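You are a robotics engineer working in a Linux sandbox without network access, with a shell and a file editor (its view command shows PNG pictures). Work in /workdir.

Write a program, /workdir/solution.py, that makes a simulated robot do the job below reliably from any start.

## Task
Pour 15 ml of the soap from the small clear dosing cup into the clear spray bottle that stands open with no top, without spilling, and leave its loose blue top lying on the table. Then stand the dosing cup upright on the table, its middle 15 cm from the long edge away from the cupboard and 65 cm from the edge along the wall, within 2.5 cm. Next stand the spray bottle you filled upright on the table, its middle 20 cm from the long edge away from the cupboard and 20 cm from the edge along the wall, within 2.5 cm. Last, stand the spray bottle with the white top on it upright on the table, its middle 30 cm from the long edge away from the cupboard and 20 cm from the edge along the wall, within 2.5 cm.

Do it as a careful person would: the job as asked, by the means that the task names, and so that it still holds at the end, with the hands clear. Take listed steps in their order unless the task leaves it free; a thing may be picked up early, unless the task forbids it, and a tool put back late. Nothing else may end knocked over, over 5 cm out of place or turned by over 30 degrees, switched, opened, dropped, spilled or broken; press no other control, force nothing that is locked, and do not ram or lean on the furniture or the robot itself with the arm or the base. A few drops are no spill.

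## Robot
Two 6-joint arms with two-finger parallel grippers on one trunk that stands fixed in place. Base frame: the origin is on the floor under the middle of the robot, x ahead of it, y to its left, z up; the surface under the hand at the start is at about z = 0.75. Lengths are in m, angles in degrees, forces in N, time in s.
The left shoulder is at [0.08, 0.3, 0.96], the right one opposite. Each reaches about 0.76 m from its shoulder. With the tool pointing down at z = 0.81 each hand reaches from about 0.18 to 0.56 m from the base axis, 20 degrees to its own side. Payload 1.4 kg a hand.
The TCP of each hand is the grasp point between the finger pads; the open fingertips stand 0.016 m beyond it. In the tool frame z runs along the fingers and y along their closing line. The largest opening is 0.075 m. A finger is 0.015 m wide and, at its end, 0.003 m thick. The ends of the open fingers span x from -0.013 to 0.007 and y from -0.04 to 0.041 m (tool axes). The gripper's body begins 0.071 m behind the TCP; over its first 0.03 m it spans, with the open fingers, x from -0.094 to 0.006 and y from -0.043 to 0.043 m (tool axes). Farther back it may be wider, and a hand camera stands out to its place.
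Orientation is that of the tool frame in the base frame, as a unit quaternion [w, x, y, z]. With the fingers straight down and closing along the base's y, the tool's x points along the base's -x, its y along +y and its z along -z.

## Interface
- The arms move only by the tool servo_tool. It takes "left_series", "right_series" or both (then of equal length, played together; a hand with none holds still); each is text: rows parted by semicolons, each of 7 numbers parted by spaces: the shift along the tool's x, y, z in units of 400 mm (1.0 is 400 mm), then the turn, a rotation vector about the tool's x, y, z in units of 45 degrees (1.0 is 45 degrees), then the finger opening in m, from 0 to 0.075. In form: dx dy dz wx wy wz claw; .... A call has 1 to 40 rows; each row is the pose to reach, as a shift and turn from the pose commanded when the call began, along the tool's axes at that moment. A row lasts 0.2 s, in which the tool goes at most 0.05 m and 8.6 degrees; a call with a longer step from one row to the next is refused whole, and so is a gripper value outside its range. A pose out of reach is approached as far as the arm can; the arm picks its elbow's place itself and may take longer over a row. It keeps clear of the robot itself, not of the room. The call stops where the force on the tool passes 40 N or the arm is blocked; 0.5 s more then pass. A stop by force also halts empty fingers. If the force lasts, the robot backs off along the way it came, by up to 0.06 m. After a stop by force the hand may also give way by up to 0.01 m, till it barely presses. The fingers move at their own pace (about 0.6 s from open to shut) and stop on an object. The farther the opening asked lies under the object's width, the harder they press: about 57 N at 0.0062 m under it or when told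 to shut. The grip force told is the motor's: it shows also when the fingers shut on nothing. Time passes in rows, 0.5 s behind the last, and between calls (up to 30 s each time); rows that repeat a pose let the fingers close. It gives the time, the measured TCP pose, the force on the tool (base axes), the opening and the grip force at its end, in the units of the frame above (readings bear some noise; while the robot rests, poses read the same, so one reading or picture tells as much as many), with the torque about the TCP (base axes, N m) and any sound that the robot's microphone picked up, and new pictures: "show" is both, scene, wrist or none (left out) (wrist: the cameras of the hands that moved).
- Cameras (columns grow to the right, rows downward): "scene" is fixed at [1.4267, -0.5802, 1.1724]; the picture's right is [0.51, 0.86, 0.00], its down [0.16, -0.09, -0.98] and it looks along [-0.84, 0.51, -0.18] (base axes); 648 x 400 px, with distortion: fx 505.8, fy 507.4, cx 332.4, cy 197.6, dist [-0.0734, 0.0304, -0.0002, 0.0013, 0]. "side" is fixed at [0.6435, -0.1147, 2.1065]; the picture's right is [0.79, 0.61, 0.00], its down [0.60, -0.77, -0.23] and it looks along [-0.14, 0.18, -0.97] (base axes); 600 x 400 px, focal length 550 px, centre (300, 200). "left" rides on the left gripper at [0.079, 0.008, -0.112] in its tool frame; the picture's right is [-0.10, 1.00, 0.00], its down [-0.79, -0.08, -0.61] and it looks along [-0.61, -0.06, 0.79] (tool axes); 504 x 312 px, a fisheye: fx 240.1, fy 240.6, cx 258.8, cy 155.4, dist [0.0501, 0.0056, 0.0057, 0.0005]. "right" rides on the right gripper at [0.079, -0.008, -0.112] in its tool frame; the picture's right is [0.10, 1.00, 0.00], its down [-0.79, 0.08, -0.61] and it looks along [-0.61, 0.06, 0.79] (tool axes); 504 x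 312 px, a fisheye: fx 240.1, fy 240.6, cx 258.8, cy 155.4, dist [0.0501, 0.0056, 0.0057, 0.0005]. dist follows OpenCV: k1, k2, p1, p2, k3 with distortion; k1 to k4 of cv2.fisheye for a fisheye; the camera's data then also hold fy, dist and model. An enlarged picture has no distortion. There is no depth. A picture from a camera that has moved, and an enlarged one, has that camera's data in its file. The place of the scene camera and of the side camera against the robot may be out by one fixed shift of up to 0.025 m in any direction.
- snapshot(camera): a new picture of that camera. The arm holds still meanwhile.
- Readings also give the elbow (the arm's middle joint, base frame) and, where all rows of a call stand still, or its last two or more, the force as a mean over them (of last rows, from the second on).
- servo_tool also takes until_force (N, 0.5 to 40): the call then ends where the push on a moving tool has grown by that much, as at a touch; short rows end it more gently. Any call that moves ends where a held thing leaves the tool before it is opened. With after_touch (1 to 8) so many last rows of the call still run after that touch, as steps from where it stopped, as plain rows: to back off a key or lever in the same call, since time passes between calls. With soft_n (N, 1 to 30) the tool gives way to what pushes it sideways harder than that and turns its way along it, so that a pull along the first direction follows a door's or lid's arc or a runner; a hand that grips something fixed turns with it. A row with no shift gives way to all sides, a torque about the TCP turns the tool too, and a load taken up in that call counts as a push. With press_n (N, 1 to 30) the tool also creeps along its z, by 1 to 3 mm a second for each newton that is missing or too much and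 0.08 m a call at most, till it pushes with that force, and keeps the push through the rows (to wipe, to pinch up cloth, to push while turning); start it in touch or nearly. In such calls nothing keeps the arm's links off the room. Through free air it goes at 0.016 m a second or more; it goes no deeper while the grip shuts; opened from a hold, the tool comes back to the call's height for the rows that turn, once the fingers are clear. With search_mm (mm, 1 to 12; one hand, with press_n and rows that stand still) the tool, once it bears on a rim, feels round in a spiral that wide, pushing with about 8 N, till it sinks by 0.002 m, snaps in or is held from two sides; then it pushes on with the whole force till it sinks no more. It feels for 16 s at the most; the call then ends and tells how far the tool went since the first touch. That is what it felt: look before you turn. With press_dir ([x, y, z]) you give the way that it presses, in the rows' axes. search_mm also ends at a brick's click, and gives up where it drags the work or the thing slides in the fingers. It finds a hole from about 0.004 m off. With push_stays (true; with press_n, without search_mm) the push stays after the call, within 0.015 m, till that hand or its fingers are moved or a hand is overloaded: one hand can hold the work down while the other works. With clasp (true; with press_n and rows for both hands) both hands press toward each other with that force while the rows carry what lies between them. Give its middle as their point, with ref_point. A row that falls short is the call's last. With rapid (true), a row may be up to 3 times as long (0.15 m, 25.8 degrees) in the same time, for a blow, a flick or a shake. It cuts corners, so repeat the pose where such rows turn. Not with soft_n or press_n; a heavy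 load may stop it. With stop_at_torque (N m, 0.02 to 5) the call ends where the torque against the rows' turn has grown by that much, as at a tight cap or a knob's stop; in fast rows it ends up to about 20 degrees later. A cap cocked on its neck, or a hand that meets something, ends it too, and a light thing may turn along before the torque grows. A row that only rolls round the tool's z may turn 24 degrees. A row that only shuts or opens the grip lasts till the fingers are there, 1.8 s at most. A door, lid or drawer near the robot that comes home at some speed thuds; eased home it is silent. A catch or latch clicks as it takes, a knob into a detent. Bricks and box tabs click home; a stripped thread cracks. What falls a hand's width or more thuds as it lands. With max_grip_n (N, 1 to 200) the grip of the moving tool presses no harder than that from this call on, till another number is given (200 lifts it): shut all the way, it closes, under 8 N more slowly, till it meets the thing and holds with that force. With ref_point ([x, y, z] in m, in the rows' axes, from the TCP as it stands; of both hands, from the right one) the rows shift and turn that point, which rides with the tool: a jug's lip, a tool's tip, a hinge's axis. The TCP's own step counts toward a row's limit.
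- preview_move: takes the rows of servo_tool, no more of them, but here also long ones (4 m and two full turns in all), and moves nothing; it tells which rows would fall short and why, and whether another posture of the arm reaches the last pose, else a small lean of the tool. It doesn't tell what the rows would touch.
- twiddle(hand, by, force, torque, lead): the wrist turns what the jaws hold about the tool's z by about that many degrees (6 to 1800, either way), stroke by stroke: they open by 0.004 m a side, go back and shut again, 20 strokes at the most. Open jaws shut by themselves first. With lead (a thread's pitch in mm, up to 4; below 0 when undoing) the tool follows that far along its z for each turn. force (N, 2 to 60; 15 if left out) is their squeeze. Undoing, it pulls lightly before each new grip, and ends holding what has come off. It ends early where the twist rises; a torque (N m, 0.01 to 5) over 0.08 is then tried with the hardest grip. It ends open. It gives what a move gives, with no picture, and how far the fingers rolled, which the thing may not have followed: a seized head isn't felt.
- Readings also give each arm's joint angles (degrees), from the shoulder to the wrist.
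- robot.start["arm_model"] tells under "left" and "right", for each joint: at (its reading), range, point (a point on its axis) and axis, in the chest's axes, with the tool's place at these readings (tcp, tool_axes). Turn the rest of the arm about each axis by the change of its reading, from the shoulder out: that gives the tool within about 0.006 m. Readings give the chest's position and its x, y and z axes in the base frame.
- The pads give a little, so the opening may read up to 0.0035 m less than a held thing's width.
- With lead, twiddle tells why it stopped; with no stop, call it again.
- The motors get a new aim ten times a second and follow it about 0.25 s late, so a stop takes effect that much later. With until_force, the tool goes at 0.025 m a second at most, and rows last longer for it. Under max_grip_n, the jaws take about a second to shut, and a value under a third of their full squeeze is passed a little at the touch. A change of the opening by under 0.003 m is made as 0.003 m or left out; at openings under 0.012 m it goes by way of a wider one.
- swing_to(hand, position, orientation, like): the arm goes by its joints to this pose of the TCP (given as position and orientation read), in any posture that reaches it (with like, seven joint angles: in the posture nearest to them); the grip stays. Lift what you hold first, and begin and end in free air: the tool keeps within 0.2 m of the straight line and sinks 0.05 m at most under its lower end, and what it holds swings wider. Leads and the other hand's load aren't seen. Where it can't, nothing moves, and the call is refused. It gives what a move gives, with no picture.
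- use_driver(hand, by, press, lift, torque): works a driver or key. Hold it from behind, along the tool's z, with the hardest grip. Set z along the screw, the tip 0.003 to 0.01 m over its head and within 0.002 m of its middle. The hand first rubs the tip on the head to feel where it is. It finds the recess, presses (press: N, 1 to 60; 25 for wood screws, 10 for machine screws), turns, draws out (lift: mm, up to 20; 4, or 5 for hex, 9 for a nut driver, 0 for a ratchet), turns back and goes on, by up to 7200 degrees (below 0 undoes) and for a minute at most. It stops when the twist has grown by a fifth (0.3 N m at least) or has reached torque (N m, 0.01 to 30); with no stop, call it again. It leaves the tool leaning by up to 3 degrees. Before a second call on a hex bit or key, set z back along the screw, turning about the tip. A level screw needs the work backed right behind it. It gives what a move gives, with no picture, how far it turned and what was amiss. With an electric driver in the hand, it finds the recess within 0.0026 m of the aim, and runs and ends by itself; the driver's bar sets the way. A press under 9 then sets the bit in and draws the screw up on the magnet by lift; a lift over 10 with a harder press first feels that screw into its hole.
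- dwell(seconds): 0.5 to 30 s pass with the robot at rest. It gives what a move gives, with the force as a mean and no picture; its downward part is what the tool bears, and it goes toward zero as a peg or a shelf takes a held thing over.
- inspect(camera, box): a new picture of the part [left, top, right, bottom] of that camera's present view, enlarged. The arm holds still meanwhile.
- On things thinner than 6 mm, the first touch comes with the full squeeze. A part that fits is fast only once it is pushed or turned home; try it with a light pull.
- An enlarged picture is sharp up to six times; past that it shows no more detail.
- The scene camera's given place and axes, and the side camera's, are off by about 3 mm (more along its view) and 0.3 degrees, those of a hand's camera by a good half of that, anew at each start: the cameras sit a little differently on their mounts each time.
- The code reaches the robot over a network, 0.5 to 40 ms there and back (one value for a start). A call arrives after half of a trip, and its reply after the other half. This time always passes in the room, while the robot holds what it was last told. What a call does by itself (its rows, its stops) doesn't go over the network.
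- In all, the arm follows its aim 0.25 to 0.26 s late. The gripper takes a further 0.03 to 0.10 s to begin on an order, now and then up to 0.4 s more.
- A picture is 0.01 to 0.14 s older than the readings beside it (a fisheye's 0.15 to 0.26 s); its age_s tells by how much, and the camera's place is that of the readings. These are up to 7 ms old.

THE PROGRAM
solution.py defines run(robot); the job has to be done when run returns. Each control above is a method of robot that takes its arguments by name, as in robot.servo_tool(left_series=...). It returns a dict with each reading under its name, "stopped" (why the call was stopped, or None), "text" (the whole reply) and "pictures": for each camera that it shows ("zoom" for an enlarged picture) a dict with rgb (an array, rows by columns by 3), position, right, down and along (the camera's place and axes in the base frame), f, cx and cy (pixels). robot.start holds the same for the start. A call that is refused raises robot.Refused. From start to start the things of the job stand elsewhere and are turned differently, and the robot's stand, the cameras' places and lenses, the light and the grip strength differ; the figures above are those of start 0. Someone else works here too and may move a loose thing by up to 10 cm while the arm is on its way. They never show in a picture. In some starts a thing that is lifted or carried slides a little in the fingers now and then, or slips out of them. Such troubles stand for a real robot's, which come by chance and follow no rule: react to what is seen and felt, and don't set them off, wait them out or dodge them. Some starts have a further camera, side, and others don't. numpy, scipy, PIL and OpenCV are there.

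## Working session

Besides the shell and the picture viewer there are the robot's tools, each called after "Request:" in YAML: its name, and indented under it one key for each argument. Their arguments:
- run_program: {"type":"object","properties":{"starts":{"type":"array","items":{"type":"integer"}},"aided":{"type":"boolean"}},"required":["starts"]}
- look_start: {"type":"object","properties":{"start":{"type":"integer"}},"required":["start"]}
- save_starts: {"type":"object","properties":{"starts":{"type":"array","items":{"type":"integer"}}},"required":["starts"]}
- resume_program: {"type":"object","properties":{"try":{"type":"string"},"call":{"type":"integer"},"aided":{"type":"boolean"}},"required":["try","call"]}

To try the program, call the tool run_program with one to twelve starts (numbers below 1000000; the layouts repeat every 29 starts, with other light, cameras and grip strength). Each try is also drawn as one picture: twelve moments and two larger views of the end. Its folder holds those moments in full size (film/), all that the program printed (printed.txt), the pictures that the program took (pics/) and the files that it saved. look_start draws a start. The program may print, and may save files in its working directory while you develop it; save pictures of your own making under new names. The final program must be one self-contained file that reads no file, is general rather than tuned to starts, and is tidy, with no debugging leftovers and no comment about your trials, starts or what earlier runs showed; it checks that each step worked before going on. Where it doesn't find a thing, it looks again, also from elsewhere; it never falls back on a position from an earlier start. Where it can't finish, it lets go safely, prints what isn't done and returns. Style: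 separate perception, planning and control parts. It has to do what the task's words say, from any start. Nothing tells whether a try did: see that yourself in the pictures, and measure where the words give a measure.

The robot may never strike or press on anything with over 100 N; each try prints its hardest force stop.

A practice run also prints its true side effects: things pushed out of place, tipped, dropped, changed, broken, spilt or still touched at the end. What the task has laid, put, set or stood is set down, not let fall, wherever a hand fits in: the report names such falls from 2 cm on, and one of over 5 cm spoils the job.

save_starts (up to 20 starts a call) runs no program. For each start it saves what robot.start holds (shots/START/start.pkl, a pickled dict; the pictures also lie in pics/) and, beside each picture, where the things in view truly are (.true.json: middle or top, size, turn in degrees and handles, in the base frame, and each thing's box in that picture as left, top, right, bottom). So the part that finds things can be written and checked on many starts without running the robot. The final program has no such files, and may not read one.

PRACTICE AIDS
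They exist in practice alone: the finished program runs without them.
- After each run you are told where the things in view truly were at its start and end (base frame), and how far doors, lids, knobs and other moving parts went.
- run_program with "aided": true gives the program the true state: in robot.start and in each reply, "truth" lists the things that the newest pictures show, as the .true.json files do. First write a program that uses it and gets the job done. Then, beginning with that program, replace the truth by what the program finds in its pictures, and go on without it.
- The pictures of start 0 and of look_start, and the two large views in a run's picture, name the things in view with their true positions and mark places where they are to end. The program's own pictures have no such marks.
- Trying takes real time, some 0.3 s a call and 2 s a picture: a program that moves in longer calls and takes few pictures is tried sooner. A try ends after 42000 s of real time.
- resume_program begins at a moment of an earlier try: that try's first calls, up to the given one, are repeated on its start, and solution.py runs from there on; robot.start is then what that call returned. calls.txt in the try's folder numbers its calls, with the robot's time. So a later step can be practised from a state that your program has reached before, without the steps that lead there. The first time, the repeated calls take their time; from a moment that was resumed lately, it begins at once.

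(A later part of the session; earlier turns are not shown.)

```bash
cd /workdir; cat src/5*.py
```

```text
# ---------------------------------------------------------------------------------------------------
# Control
# ---------------------------------------------------------------------------------------------------

CARRY_HEIGHT = 0.025
LONG_SLIDE = 0.045  # a load that has slipped is looked for so far off
ARMS_APART = 0.022  # the robot lets its hands come no closer


def errors(shift=0.0, turn=0.0, slide=0.0, swivel=0.0):
    """The covariance of a hand's shift and turn, and of its load's slide and swivel between the pads."""
    return np.diag(np.repeat([shift, turn, slide, swivel], [3, 3, 2, 1]) ** 2)


UNKNOWN = errors(0.015, 3 * DEG)  # how far off a hand may be before it has seen anything
PLAY = errors(0.005, 2 * DEG)  # how far it may jump by the play in its joints
SLIP = errors(slide=0.012, swivel=10 * DEG)
CREEP = errors(slide=0.002, swivel=2.5 * DEG)  # a slip too small to notice

Clue = namedtuple('Clue', 'score surprise effect doubt')


def fuse(doubt, clues):
    """Estimate the errors as a Kalman filter does, leaving out the clues that contradict better ones.

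    Gives the weight of the clues that agree, the errors, and the doubt that remains.
    """
    support, error = 0, np.zeros(len(doubt))
    for score, surprise, H, noise in sorted(clues, key=lambda clue: -clue.score):
        rest, weights = surprise - H @ error, inv(H @ doubt @ H.T + noise)
        if rest @ weights @ rest < 30:
            gain = doubt @ H.T @ weights
            support, error, doubt = support + score - 0.5, error + gain @ rest, doubt - gain @ H @ doubt
    return support, error, doubt


class Arm:
    """One arm, moved and read in the room frame."""

    def __init__(self, robot, side):
        self.robot, self.side = robot, side
        self.model = ArmModel(robot.start, side)
        self.note(robot.start)
        self.command, self.opening = self.reading, MAX_OPENING
        self.friction, self.sag = np.array([0.2, 0.65, 0.35, 0.35, 0.42, 0.27]) * DEG, np.zeros(6)
        self.forget()
        self.camera = Camera(robot, side, self)
        self.parked = carried(lookout(self.model), hand_spheres(MAX_OPENING)) + [0, 0, 0, ARMS_APART]

    def forget(self):
        """Start afresh, with an empty hand that is taken to be where it is read."""
        self.shift, self.twist, self.doubt = np.eye(4), np.eye(4), UNKNOWN
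        self.load = self.hold = self.seen_hold = None  # the load's pose in the tool frame: reckoned, and last seen

    def note(self, reply):
        R = Rotation.from_quat(np.roll(reply[f'{self.side}_orientation'], -1)).as_matrix()
        self.reading, self.width = pose(reply[f'{self.side}_position'], R), reply[f'{self.side}_gripper_width']

    @property
    def pose(self):
        return self.shift @ self.reading @ self.twist

    @property
    def load_pose(self):
        return self.pose @ self.hold

    @property
    def holding(self):
        return self.load is not None and self.opening == 0 and self.width > 0.01

    @property
    def spheres(self):
        links = self.model.spheres(np.nan_to_num(self.model.joints(self.reading)))
        return np.vstack([carried(self.shift, links), carried(self.pose, hand_spheres(self.width))])

    def joints(self, T):
        return self.model.joints(inv(self.shift) @ T @ inv(self.twist))

    def leverage(self, point):
        """How the errors of the hand and of its hold shift and turn a thing at the point."""
        tcp, (x, jaws, z), wrist = self.pose[:3, 3], self.pose[:3, :3].T, apply(self.pose, WRIST)
        H = np.eye(6, 9)
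        H[:3, 3:] = np.transpose([*np.cross(np.eye(3), point - wrist), x, z, np.cross(jaws, point - tcp)])
        H[3:, 8] = jaws
        return H

    def slack(self, point):
        """How far from its place a thing at the point may show to the hand's camera."""
        H = self.leverage(point)[:3, :6]
        return 2 * np.sqrt(np.linalg.eigvalsh(H @ self.doubt[:6, :6] @ H.T)[-1])

    def clue(self, shape, expected, found, doubt=0, hand=0, hold=0):
        """What a fit tells of the errors of the hand and of its hold, which show in it with the given signs."""
        effect = self.leverage(apply(expected, shape.middle)) * np.repeat([hand, hold], [6, 3])
        return Clue(found.score, discrepancy(shape, expected, found), effect, found.doubt + doubt)

    def learn(self, clues):
        """Correct the hand's pose and its hold. Tells whether any of the clues was believable.

        They are taken to have jumped only if that agrees with clearly more of what is seen.
        """
        steady, jumped = fuse(self.doubt, clues), fuse(self.doubt + PLAY + CREEP, clues)
        support, error, self.doubt = jumped if jumped[0] > steady[0] + 0.25 else steady
        seen = pose(error[:3]) @ turn_about(apply(self.pose, WRIST), error[3:6]) @ self.pose
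        self.twist = turn_about(WRIST, rotvec(self.reading[:3, :3].T @ seen[:3, :3]))
        self.shift = pose(apply(seen, WRIST) - apply(self.reading, WRIST))
        if self.load:
            self.hold = pose([error[6], 0, error[7]], rot([0, error[8], 0])) @ self.hold
        return support > 0

    def play(self, commands, **options):
        commands = through([self.command, *commands], 0.045, 8 * DEG)
        for first in range(0, len(commands), 40):
            part = commands[first:first + 40]
            steps = inv(self.command) @ part
            rows = np.hstack([steps[:, :3, 3] / 0.4, rotvec(steps[:, :3, :3]) / (45 * DEG)])
            series = '; '.join(' '.join(f'{v:.6f}' for v in (*row, self.opening)) for row in rows)
            reply = self.robot.servo_tool(**{f'{self.side}_series': series}, **options)
            self.note(reply)
            self.command = self.reading if reply['stopped'] else part[-1]
            if reply['stopped']:
                raise Trouble(f"the {self.side} arm was stopped: {reply['stopped']}")

    def follow(self, way, free=True):
        """Go through the poses, leading each joint by what its friction holds it back.

        A move through free air also serves to learn that lead better.
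        """
        goals, change = self.joints(way), inv(self.pose) @ way[-1]
        if not np.isfinite(goals).all():
            raise Trouble(f'the {self.side} arm does not reach that far')
        length, turn = norm(change[:3, 3]), norm(rotvec(change[:3, :3]))
        self.doubt = self.doubt + errors(0.0002 + 0.02 * length + 0.002 * turn, 0.001 + 0.1 * length + 0.04 * turn)
        mark, sense, aims = self.model.joints(self.reading), np.zeros(6), []
        for q in goals:
            moving = np.abs(q - mark) > 0.1 * DEG
            sense, mark = np.where(moving, np.sign(q - mark), sense), np.where(moving, q, mark)
            aims.append(q + self.sag + sense * self.friction)
        self.play(self.model.tool(np.array(aims)))
        miss = np.nan_to_num(goals[-1] - self.model.joints(self.reading))
        if free and np.abs(miss).max() > 2 * DEG:
            self.command = self.model.tool(aims[-1] - miss)
        elif free:
            lesson = 0.07 * np.clip(miss, -0.6 * DEG, 0.6 * DEG)
            self.sag, self.friction = self.sag + lesson * np.abs(sense), self.friction + lesson * sense

    def move(self, *waypoints, step=0.025, within=0.01):
        """Go through the waypoints, and make sure of the last."""
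        goal = waypoints[-1]
        for attempt in range(4):
            self.follow(through([self.pose, *waypoints], step, 6 * DEG, eased=True))
            miss, waypoints = norm(goal[:3, 3] - self.pose[:3, 3]), [goal]
            if miss < within:
                return
            if attempt and miss > within + 0.007:
                raise Trouble(f'the {self.side} arm is held back')

    def grip(self, opening, **options):
        self.opening = opening
        self.play([self.command] * 4, **options)

    def wait(self, seconds):
        self.note(self.robot.dwell(seconds=seconds))


class Handler:
    """Takes up, carries and stands things, guided by the cameras."""

    def __init__(self, robot):
        self.arms = [Arm(robot, side) for side in ('right', 'left')]
        self.room = Room(robot, self.arms)

    @property
    def planner(self):
        return Planner(self.room, self.room.poses)

    def other(self, arm):
        return self.arms[1 - self.arms.index(arm)]

    def view_load(self, arm):
        view = arm.holding and arm.camera.look(arm.load.hull(arm.load_pose, 0.025), self.room.blinds(arm.load))
        if not view:
            raise Trouble(f'the {arm.load.name} is not in the {arm.side} hand')
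        return view

    def has_slipped(self, arm):
        """See whether the load has slid in the fingers, and take note of how it sits now."""
        shape, before = arm.load, arm.pose @ arm.seen_hold
        found = fit_held(self.view_load(arm), shape, before, arm.pose)
        slide = discrepancy(shape, before, found)
        if found.score > 0.45 and slide @ inv(found.doubt) @ slide < 16:
            return False
        if found.score > SEEN:
            arm.seen_hold, arm.doubt = inv(arm.pose) @ found.pose, arm.doubt + SLIP
            found = found._replace(pose=align(before, found.pose) @ arm.load_pose)
            arm.learn([arm.clue(shape, arm.load_pose, found, scatter(0.002, 3 * DEG), hold=1)])
        if found.score < CERTAIN:
            arm.doubt = arm.doubt + SLIP
        return True

    def track_load(self, arm, reach):
        arm.learn(self.room.track(arm, self.room.onlookers(arm), reach))

    def take_bearings(self, arm, shape):
        if not arm.learn(self.room.sight(arm, shape)):
            raise Trouble(f'the {shape.name} is not where it was')

    def draw_near(self, arm, shape, near):
        """Go before the thing and look, again and from higher up if need be, till it shows where it is expected."""
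        for rise in (0, 0.01, 0.025, 0.025):
            post = pose(UP * rise) @ near
            arm.move(post, step=0.015, within=0.006)
            if arm.learn(self.room.sight(arm, shape)) and norm(arm.pose[:3, 3] - post[:3, 3]) < 0.01:
                return
        raise Trouble(f'the {shape.name} is not clearly seen')

    def take(self, shape, arm, hand):
        room = self.room
        over, near, _ = approach(hand)
        grasp = inv(room.poses[shape]) @ np.array([near, hand])
        arm.opening = MAX_OPENING
        arm.move(over)
        if max(room.update(arm).values(), default=0) > 0.01:
            raise Trouble('a thing has been moved')
        room.orient(self.other(arm), room.poses)
        near, hand = room.poses[shape] @ grasp
        arm.opening = opening_for(shape)
        self.take_bearings(arm, shape)
        self.draw_near(arm, shape, near)
        arm.move(near, hand, step=0.015, within=0.004)
        self.take_bearings(arm, shape)
        arm.move(hand, step=0.015, within=0.002)
        self.lift(arm, shape)

    def lift(self, arm, shape):
        """Raise the thing that stands between the fingers; if it slides far, stand it back."""
        place = self.room.poses[shape][:3, 3]
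        self.close_on(arm, shape)
        arm.move(pose(UP * CARRY_HEIGHT) @ arm.pose, step=0.008, within=0.007)
        self.track_load(arm, LONG_SLIDE if self.has_slipped(arm) else 0.012)
        if inv(arm.hold)[2, 3] > shape.grip_height + 0.015:
            self.set_down(arm, place)
            raise Trouble(f'the {shape.name} has slid in the fingers')

    def close_on(self, arm, shape):
        facing = pose(0 * UP, rot(UP * heading_of(arm.pose[:3, 2])))
        arm.load, arm.hold = shape, inv(arm.pose) @ self.room.poses.pop(shape) @ facing
        arm.seen_hold, arm.doubt = arm.hold, np.pad(arm.doubt[:6, :6], (0, 3)) + CREEP
        arm.grip(0, max_grip_n=shape.grip_force)
        found = refine(self.view_load(arm), shape, arm.load_pose, 0.0025, DEG)
        if found.score > SEEN:
            arm.hold = arm.seen_hold = inv(arm.pose) @ align(arm.load_pose, found.pose) @ arm.load_pose

    def travel(self, arm, hand):
        arm.move(*chosen(self.planner.route(arm, hand), f'carry the {arm.load.name}'))

    def put(self, arm, place):
        shape = arm.load
        self.has_slipped(arm)
        hand = chosen(self.planner.put(arm, shape, place, for_standing(shape, arm.hold)), f'stand the {shape.name}')
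        self.travel(arm, pose(UP * CARRY_HEIGHT) @ hand)
        self.set_down(arm, place)

    def set_down(self, arm, place):
        """Bring the load upright just over the place, lower it, and take the hand away."""
        shape, arm.doubt = arm.load, arm.doubt + CREEP
        for look in range(4):
            slipped = self.has_slipped(arm)
            if look and not slipped:
                break
            self.track_load(arm, LONG_SLIDE if slipped else 0.03)
            upright = align(arm.pose @ for_standing(shape, arm.hold), pose(place + UP * 0.007))
            arm.move(upright @ arm.pose, step=0.008, within=0.003)
        self.touch_down(arm)
        arm.grip(opening_for(shape))
        self.room.poses[shape], arm.load = pose(place), None
        self.park(arm)

    def touch_down(self, arm):
        """Lower the load in small steps till it is seen to sink no more, but keep the hand off the table."""
        height, lowest = self.room.height_of(arm), max(0.002 - clearance(arm.load, arm.hold), -0.007)
        for _ in range(4):
            step = min(height - lowest, 0.005)
            if step < 0.0015:
                return
            arm.follow(between(arm.pose, pose(UP * -step) @ arm.pose, 0.002, DEG), free=False)
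            before, height = height, self.room.height_of(arm)
            if before - height < 0.4 * step and height < 0.006:
                return

    def park(self, arm):
        arm.move(*retreat(arm))

    def let_go(self, arm):
        """Stand what the arm holds at a free place nearby, and take the hand away."""
        if arm.holding:
            self.room.update(arm)
            below, planner = np.r_[arm.load_pose[:2, 3], TABLE_Z], self.planner
            hold = for_standing(arm.load, arm.hold)
            plans = [Plan(planner.put(arm, arm.load, spot, hold).cost + norm(spot - below), spot)
                     for spot in [below, *planner.spots(below)]]
            self.put(arm, chosen(cheapest(plans), f'stand the {arm.load.name}'))
        else:
            arm.grip(arm.opening or MAX_OPENING)
            arm.forget()
            self.park(arm)

    def survey(self):
        """Clear the hands and find everything, with the hands' cameras if the fixed ones do not."""
        room = self.room
        for arm in self.arms:
            self.let_go(arm)
        room.survey()
        for post, arm in itertools.product([(), (42 * DEG, 0.33)], self.arms):
            if room.missing() or room.table is None:
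                arm.move(lookout(arm.model, *post))
                room.search(arm)
                self.park(arm)
        if room.missing() or room.table is None:
            raise Trouble(f"the {room.missing()[0].name if room.missing() else 'table'} is not found standing")
        room.update()


class Doser:
    """Pours from the cup in an arm's hand, while the other cameras watch the lip and the level in the bottle."""

    def __init__(self, handler, arm):
        self.handler, self.room, self.arm = handler, handler.room, arm
        self.gauges = {}  # cameras that are centred on the bottle's mouth, with the bottle's pose as each shows it
        self.room.update(arm)
        mouth = UP * OPEN_BOTTLE.height
        self.room.orient(handler.other(arm), [OPEN_BOTTLE])
        for camera in self.room.onlookers(arm):
            found = self.room.measure(camera, OPEN_BOTTLE, 0.006)
            if found:
                gauge = camera.centred(apply(found.pose, mouth), apply(self.room.poses[OPEN_BOTTLE], mouth))
                self.gauges[gauge] = gauge.pose @ inv(camera.pose) @ found.pose

    def bottle_stands(self):
        for gauge, bottle in self.gauges.items():
            found = self.room.measure(gauge, OPEN_BOTTLE, 0.006)
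            if found and norm(np.cross(unit(bottle[:3, 3] - found.view.eye), (found.pose - bottle)[:3, 3])) < 0.004:
                return True
        return False

    def level(self, gauge):
        view = gauge.look(OPEN_BOTTLE.hull(self.gauges[gauge], 0.005))
        return soap_amount(view, OPEN_BOTTLE, self.gauges[gauge]) if view else 0.0

    def aim(self, pour, reach, slipped):
        """Correct the cup's pose against the bottle."""
        arm, room = self.arm, self.room
        if not self.bottle_stands():
            raise Trouble('the open spray bottle is not where it was')
        if not arm.learn(room.track(arm, self.gauges, reach) + room.sight(arm, OPEN_BOTTLE)):
            raise Trouble('the cup is not seen over the bottle')
        way = pour.sweep((55 * DEG, 80 * DEG), (GAP, GAP)) @ inv(arm.hold)
        if slipped and self.handler.planner.crowding(arm, way, hand_spheres(arm.width), 0.02) == np.inf:
            raise Trouble('the cup has slid too far to pour')

    def steer(self):
        """Correct the cup's drift by a quick look. Tells whether that did."""
        arm, room = self.arm, self.room
        return arm.learn(room.track(arm, self.gauges, DRIFT) + room.sight(arm, OPEN_BOTTLE, DRIFT))

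    def tip(self, cups, turn):
        self.arm.follow(through([self.arm.pose, *cups @ inv(self.arm.hold)], 0.008, turn))

    def pour(self, first, last):
        """Pour, from the tilt at which the soap reaches the lip to the last. Gives the tilt reached.

        The cup is aimed before the soap runs, and then tilted steadily, since a stream that halts clogs the neck.
        The level in the bottle shows late, so it may end the pouring sooner but never prolongs it.
        """
        arm, handler = self.arm, self.handler
        pour = chosen(handler.planner.pour(arm, arm.hold, first, last), 'pour')
        levels = [gauge for gauge in self.gauges if not gauge.is_above(pour.bottle) and self.level(gauge) < DOSE - 4]
        back = pose(-0.02 * direction(pour.heading))  # from there the hand's camera sees the mouth
        handler.travel(arm, back @ pour.cup(0, 0.03) @ inv(arm.hold))
        handler.has_slipped(arm)
        tilt = first - 15 * DEG
        try:
            self.tip(back @ pour.sweep((0, tilt), (0.03, 0.03)), 3 * DEG)
            self.aim(pour, 0.035, handler.has_slipped(arm))
            arm.move(back @ pour.cup(first - 5 * DEG, 0.02) @ inv(arm.hold), step=0.008)
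            self.aim(pour, 0.012, handler.has_slipped(arm))
            tilt = first
            arm.move(pour.cup(tilt, GAP) @ inv(arm.hold), step=0.008, within=0.002)
            self.aim(pour, 0.01, handler.has_slipped(arm))
            for tilt in np.linspace(first, last, int((last - first) / (3 * DEG)) + 2)[1:]:
                self.tip(pour.cup(tilt, GAP)[None], 0.5 * DEG)
                if min(map(self.level, levels), default=0) > DOSE - 1.5:
                    break
                slipped = handler.has_slipped(arm)
                if slipped or tilt < first + 6 * DEG or not self.steer():
                    self.aim(pour, 0.01, slipped)
            arm.wait(1.5)
            return tilt_of(arm.load_pose)
        finally:
            if arm.holding:
                self.withdraw(pour, tilt)

    def withdraw(self, pour, tilt):
        """Let the last drop fall into the mouth, then lift the cup and bring it upright."""
        lip, less = apply(self.arm.load_pose, pour.lip), tilt - 15 * DEG
        cups = pour.sweep((tilt, less), (GAP, GAP + 0.003))
        self.tip(pose(lip - apply(cups[0], pour.lip)) @ cups[1:], 2 * DEG)
        self.arm.wait(2)
        self.tip(pour.sweep((less, 0), (0.03, 0.03)), 4 * DEG)
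```

```bash
cd /workdir; cat src/6*.py; cat src/2*.py
```

```text
# ---------------------------------------------------------------------------------------------------
# The job
# ---------------------------------------------------------------------------------------------------

class Job:
    """The task's steps. Each looks at how things stand first, so that it can be taken up again."""

    def __init__(self, robot):
        self.handler, self.troubles = Handler(robot), (Trouble, robot.Refused, ValueError, cv2.error)
        self.room, self.surveyed, self.placed = self.handler.room, False, []
        self.fill, self.steepest = 0.0, 0.0  # what the cup held at first, and how far it has been tilted

    def look(self):
        unseen = self.room.poses.keys() - self.room.update().keys()
        if unseen:
            raise Trouble(f'the {unseen.pop().name} is not where it was')

    def prepare(self, step, purpose):
        """Plan a step, after standing a thing elsewhere if the step would be awkward as things are."""
        plan = step(self.handler.planner)
        if plan.cost > EASY:
            loose = [shape for shape in (OPEN_BOTTLE, CUP, CAPPED_BOTTLE) if shape not in self.placed]
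            cost, choice = self.handler.planner.rearrangement(loose, step)
            if cost + EASY / 2 < plan.cost:
                self.carry(*choice, *self.handler.planner.carry(*choice).choice)
                plan = step(self.handler.planner)
        return chosen(plan, purpose)

    def carry(self, shape, place, arm, hand):
        self.handler.take(shape, arm, hand)
        self.handler.put(arm, place)
        self.look()

    def dose(self):
        """Pour till the bottle's level or the cup's shows the dose; the cup is stood at its goal to read them."""
        for _ in range(3):
            seen = self.room.amount_in(CUP)
            self.fill = max(self.fill, seen)
            left = min(self.fill, seen + FILM)
            lack = DOSE - (self.fill - left)
            received = self.room.amount_in(OPEN_BOTTLE) if lack < 4 else 0.0
            if min(lack, DOSE - received) < 1.5:
                print(f'The cup has given {DOSE - lack:.1f} ml, and the bottle shows {received:.1f} ml.')
                return
            if seen < 1:
                raise Trouble('no soap is seen in the cup')
            first = brimming_tilt(left)
            last = draining_tilt(self.fill - DOSE) + np.clip(self.steepest - draining_tilt(left), 0, 6 * DEG)
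            arm, hand = self.prepare(lambda planner: planner.dosing(first, last), 'pour')
            self.handler.take(CUP, arm, hand)
            self.steepest = Doser(self.handler, arm).pour(first, last)
            self.handler.put(arm, self.room.place(*GOALS[CUP]))
            self.look()
        raise Trouble('the bottle holds too little')

    def stand(self, shape):
        goal = self.room.place(*GOALS[shape])
        for tolerance in (0.014, 0.014, 0.018):
            if norm(self.room.poses[shape][:3, 3] - goal) < tolerance:
                self.placed.append(shape)
                return
            self.carry(shape, goal, *self.prepare(lambda planner: planner.carry(shape, goal), f'move the {shape.name}'))
        raise Trouble(f'the {shape.name} keeps missing its place')

    def attempt(self, step, *args):
        """Take a step, starting over with a new survey after trouble. Tells whether it got done."""
        for _ in range(6):
            try:
                if not self.surveyed:
                    self.handler.survey()
                    self.surveyed = True
                step(*args)
                return True
            except self.troubles as trouble:
                print(f'Starting over: {trouble}.')
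                self.surveyed = False
        return False

    def give_up(self):
        for arm in self.handler.arms:
            try:
                self.handler.let_go(arm)
            except self.troubles as trouble:
                print(f'The {arm.side} hand is not clear: {trouble}.')


def run(robot):
    job = Job(robot)
    steps = [(f'pouring {DOSE:.0f} ml into the open spray bottle', job.dose)]
    steps += [(f'standing the {shape.name} at its place', job.stand, shape) for shape in SHAPES]
    steps += steps[1:]  # things may have been moved meanwhile
    for number, (_, *step) in enumerate(steps):
        if not job.attempt(*step):
            job.give_up()
            print('Not done:', '; '.join(what for what, *_ in steps[number:max(number + 1, 4)]))
            return
    print('Done.')
# ---------------------------------------------------------------------------------------------------
# Models of the things and of the robot
# ---------------------------------------------------------------------------------------------------

def revolve(profile):
    """Circles of 60 points about the z axis, one for each (radius, height)."""
    r, z = np.transpose(profile)[:, :, None]
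    a = np.linspace(0, 2 * np.pi, 60, endpoint=False)
    return np.stack([r * np.cos(a), r * np.sin(a), z + 0 * a], -1)


def ring_normals(X, eye):
    """The normals of the edges that circles about the z axis show to the eye at these points."""
    return unit(np.cross(np.cross(UP, X), X - eye))


def arc(r, z, wide, high, start, stop):
    a = np.linspace(start, stop, 7) * DEG
    return list(zip(r + wide * np.cos(a), z + high * np.sin(a)))


class Shape:
    """A round vessel, given in mm: its outline, the circles that show as edges, and how it is held.

    A thick clear wall shows an edge at each of its faces, which lie so far outside the outline.
    """

    def __init__(self, name, outline, rings, grip_height, grip_force, wall=0.8, floor=1.1, faces=(0,)):
        self.name, self.grip_force = name, grip_force
        self.grip_height, self.wall, self.floor = grip_height / 1000, wall / 1000, floor / 1000
        self.outline, self.rings, self.faces = (np.array(mm) / 1000 for mm in (outline, rings, faces))
        self.radius, self.height = self.outline.max(0)
        self.middle = UP * self.height / 2
        self.width = 2 * self.radius_at(self.grip_height)
        points, normals = [], []
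        for a, b in zip(self.outline, self.outline[1:]):
            count = int(norm(b - a) / 0.002)
            for t in np.linspace(0, 1, count + 1) if count > 1 else [0.5]:
                points.append(a + t * (b - a))
                normals.append(unit(b - a)[::-1] * [1, -1])
        self.surface = np.concatenate([revolve(points), revolve(normals)], -1)

    def radius_at(self, z):
        return np.interp(z, self.outline[1:, 1], self.outline[1:, 0], 0, 0)

    def bore_at(self, z):
        return self.radius_at(np.maximum(z, self.floor)) - self.wall

    def volume_at(self, level):
        z = np.linspace(self.floor, max(level, self.floor), 200)
        return 1e6 * np.pi * np.mean(self.bore_at(z) ** 2) * np.ptp(z)

    def hull(self, T, margin):
        """Points round the thing at T, a margin away from it."""
        r = self.radius + margin
        return apply(T, revolve([(r, -margin), (r, self.height + margin)])[:, ::5].reshape(-1, 3))

    def spheres(self, T):
        """Spheres (x, y, z, radius) that stand in for the thing at T."""
        z = np.linspace(0.018, self.height - 0.7 * self.radius_at(self.height), 9)
        return np.column_stack([apply(T, UP * z[:, None]), self.radius_at(z) + 0.001])

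    def contour(self, T, eye):
        """Points on the edges that the thing at T shows to the eye, and the edges' normals."""
        eye = apply(inv(T), eye)
        surface = self.surface
        facing = (surface[..., 3:] * (eye - surface[..., :3])).sum(-1)
        parts = []
        for a, b, fa, fb in ((surface[:-1], surface[1:], facing[:-1], facing[1:]),
                             (surface, np.roll(surface, 1, 1), facing, np.roll(facing, 1, 1))):
            i = fa * fb < 0
            parts.append(a[i] + (b[i] - a[i]) * (fa[i] / (fa[i] - fb[i]))[:, None])
        edge = np.vstack(parts)
        ahead = edge[:, None, :3] + unit(eye - edge[:, None, :3]) * np.arange(0.004, 0.06, 0.004)[:, None]
        depth = self.radius_at(ahead[..., 2]) - norm(ahead[..., :2])
        X, N = np.hsplit(edge[depth.max(1) < 0.0005], 2)
        parts = [np.hstack([X + offset * unit(N), N]) for offset in self.faces]
        rings = np.vstack([self.rings, self.outline[1]]) if eye[2] < 0 else self.rings
        for (r, _), ring in zip(rings, revolve(rings)):
            ring = ring[::2 if r < 0.012 else 1]
            parts.append(np.hstack([ring, ring_normals(ring, eye)]))
        edge = np.vstack(parts)
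        return apply(T, edge[:, :3]), unit(edge[:, 3:]) @ T[:3, :3].T


CUP = Shape('dosing cup', [(0, 0), (19.3, 0), (24.7, 48)], [(24.6, 48)],
            grip_height=31, grip_force=7, wall=0.55, floor=0.8)
OPEN_BOTTLE = Shape('open spray bottle',
                    [(0, 0), *arc(16.5, 3.6, 3.6, 3.6, -90, 0), *arc(10.1, 81, 10, 9.7, 0, 90), (10.1, 105.5)],
                    [(9.8, 105.5), (7.5, 105.5), (16.6, 1.1), (10.2, 91.3)],
                    grip_height=54, grip_force=12, faces=(0.2, -0.6))
CAPPED_BOTTLE = Shape('spray bottle with the white top',
                      [(0, 0), *arc(13.1, 3.6, 3.6, 3.6, -90, 0), *arc(9.9, 66, 6.8, 9.3, 0, 70),
                       (12, 75), (12, 93), (10.3, 94), (10.1, 117.3)],
                      [(10.1, 117.3)], grip_height=46, grip_force=12)
SHAPES = (CUP, OPEN_BOTTLE, CAPPED_BOTTLE)

DOSE = 15.0
MENISCUS = 0.002  # soap climbs a wall by so much
FILM = 1.2  # so much soap does not show in the level of a cup that has poured
GOALS = {CUP: (0.15, 0.65), OPEN_BOTTLE: (0.20, 0.20), CAPPED_BOTTLE: (0.30, 0.20)}  # from long edge, from wall

MAX_OPENING = 0.075
WRIST = np.array([-0.044, 0.0, -0.166])  # in the tool frame


class ArmModel:
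    """Kinematics of an arm: a swing about the vertical, three parallel joints and a wrist of two."""

    def __init__(self, start, side):
        model = start['arm_model'][side]
        chest = pose(start['chest position'], np.transpose(start['chest axes']))
        turning = norm(np.array(model['axis'])) > 0
        self.rest = np.array(model['at'])[turning] * DEG
        self.low, self.high = np.array(model['range'])[turning].T * DEG
        self.points = apply(chest, np.array(model['point'])[turning])
        self.axes = unit(np.array(model['axis'])[turning] @ chest[:3, :3].T)
        self.rest_tool = chest @ pose(model['tcp'], rot(rotvec(np.transpose(model['tool_axes']))))
        self.wrist = self.points[5] + self.axes[5] * ((self.points[4] - self.points[5]) @ self.axes[5])
        self.inward = -np.sign(self.points[0, 1])

    def turn(self, joint, angle):
        return turn_about(self.points[joint], np.multiply.outer(angle, self.axes[joint]))

    def tool(self, q):
        T = self.rest_tool
        for joint in reversed(range(6)):
            T = self.turn(joint, q[..., joint] - self.rest[joint]) @ T
        return T

    def spheres(self, q):
        """Spheres along the links."""
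        T, points = np.eye(4), []
        for joint in range(4):
            points.append(apply(T, self.points[joint]))
            T = T @ self.turn(joint, q[joint] - self.rest[joint])
        centres = np.linspace(points, [*points[1:], apply(T, self.wrist)], 8).reshape(-1, 3)
        return np.column_stack([centres, np.full(len(centres), 0.038)])

    def joints(self, T):
        """Joint angles for tool poses, with the elbow up; not a number where out of reach."""
        P, A, n = self.points, self.axes, self.axes[1]
        M = T @ inv(self.rest_tool)
        swing = angle_about(A[0], self.wrist - P[0], apply(M, self.wrist) - P[0])
        M = self.turn(0, -swing) @ M
        pointing = M[..., :3, :3] @ A[5]
        yaw = np.sign(n @ np.cross(A[4], A[5])) * (np.arcsin(np.clip(pointing @ n, -1, 1)) - np.arcsin(A[5] @ n))
        yawed = self.turn(4, yaw)[..., :3, :3]
        pitch = angle_about(n, yawed @ A[5], pointing)
        pitched = self.turn(3, pitch)[..., :3, :3]
        roll = angle_about(A[5], A[4], inv(pitched @ yawed) @ M[..., :3, :3] @ A[4])
        span = apply(M, self.wrist) - pitched @ (self.wrist - P[3]) - P[1]
        upper, fore = P[2] - P[1], P[3] - P[2]
        bend = (norm(span) ** 2 - upper @ upper - fore @ fore) / (2 * norm(upper) * norm(fore))
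        elbow = np.arccos(np.clip(bend, -1, 1)) - angle_about(n, upper, fore)
        shoulder = angle_about(n, upper + self.turn(2, elbow)[..., :3, :3] @ fore, span)
        q = self.rest + np.stack([swing, shoulder, elbow, pitch - shoulder - elbow, yaw, roll], -1)
        return np.where(np.abs(bend)[..., None] <= 1, q, np.nan)


def hand_spheres(opening):
    """Spheres in the tool frame that cover fingers, body, camera and wrist."""
    fingers = [(x, side * (opening / 2 + y), z, r) for side in (-1, 1) for x, y, z, r in (
        (0, 0.001, 0.011, 0.007), (0.001, 0.003, -0.003, 0.007), (0, 0.007, -0.018, 0.009),
        (0, 0.012, -0.035, 0.01), (0, 0.018, -0.052, 0.011), (0, 0.022, -0.07, 0.012),
        (-0.016, 0.001, -0.006, 0.006), (-0.028, 0.001, -0.021, 0.006), (-0.044, 0.002, -0.036, 0.007),
        (-0.064, 0.002, -0.05, 0.008), (-0.084, 0.002, -0.061, 0.009), (-0.014, 0.004, -0.02, 0.008),
        (-0.022, 0.006, -0.037, 0.011), (-0.042, 0.004, -0.054, 0.012), (-0.018, 0.01, -0.057, 0.012))]
    body = [(x, y, -0.086, 0.017) for x in (-0.079, -0.056, -0.032, -0.009) for y in (-0.034, -0.012, 0.012, 0.034)]
    body += [(0.001, y, -0.076, 0.009) for y in np.linspace(-0.032, 0.032, 9)]
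    camera = [(0.077, 0, -0.118, 0.022), (0.04, 0, -0.125, 0.012), (0.01, 0, -0.13, 0.012)]
    return np.array(fingers + body + camera + [(-0.044, 0, -0.12, 0.035), (*WRIST, 0.055)])


def carried(T, spheres):
    return np.column_stack([apply(T, spheres[:, :3]), spheres[:, 3]])
```

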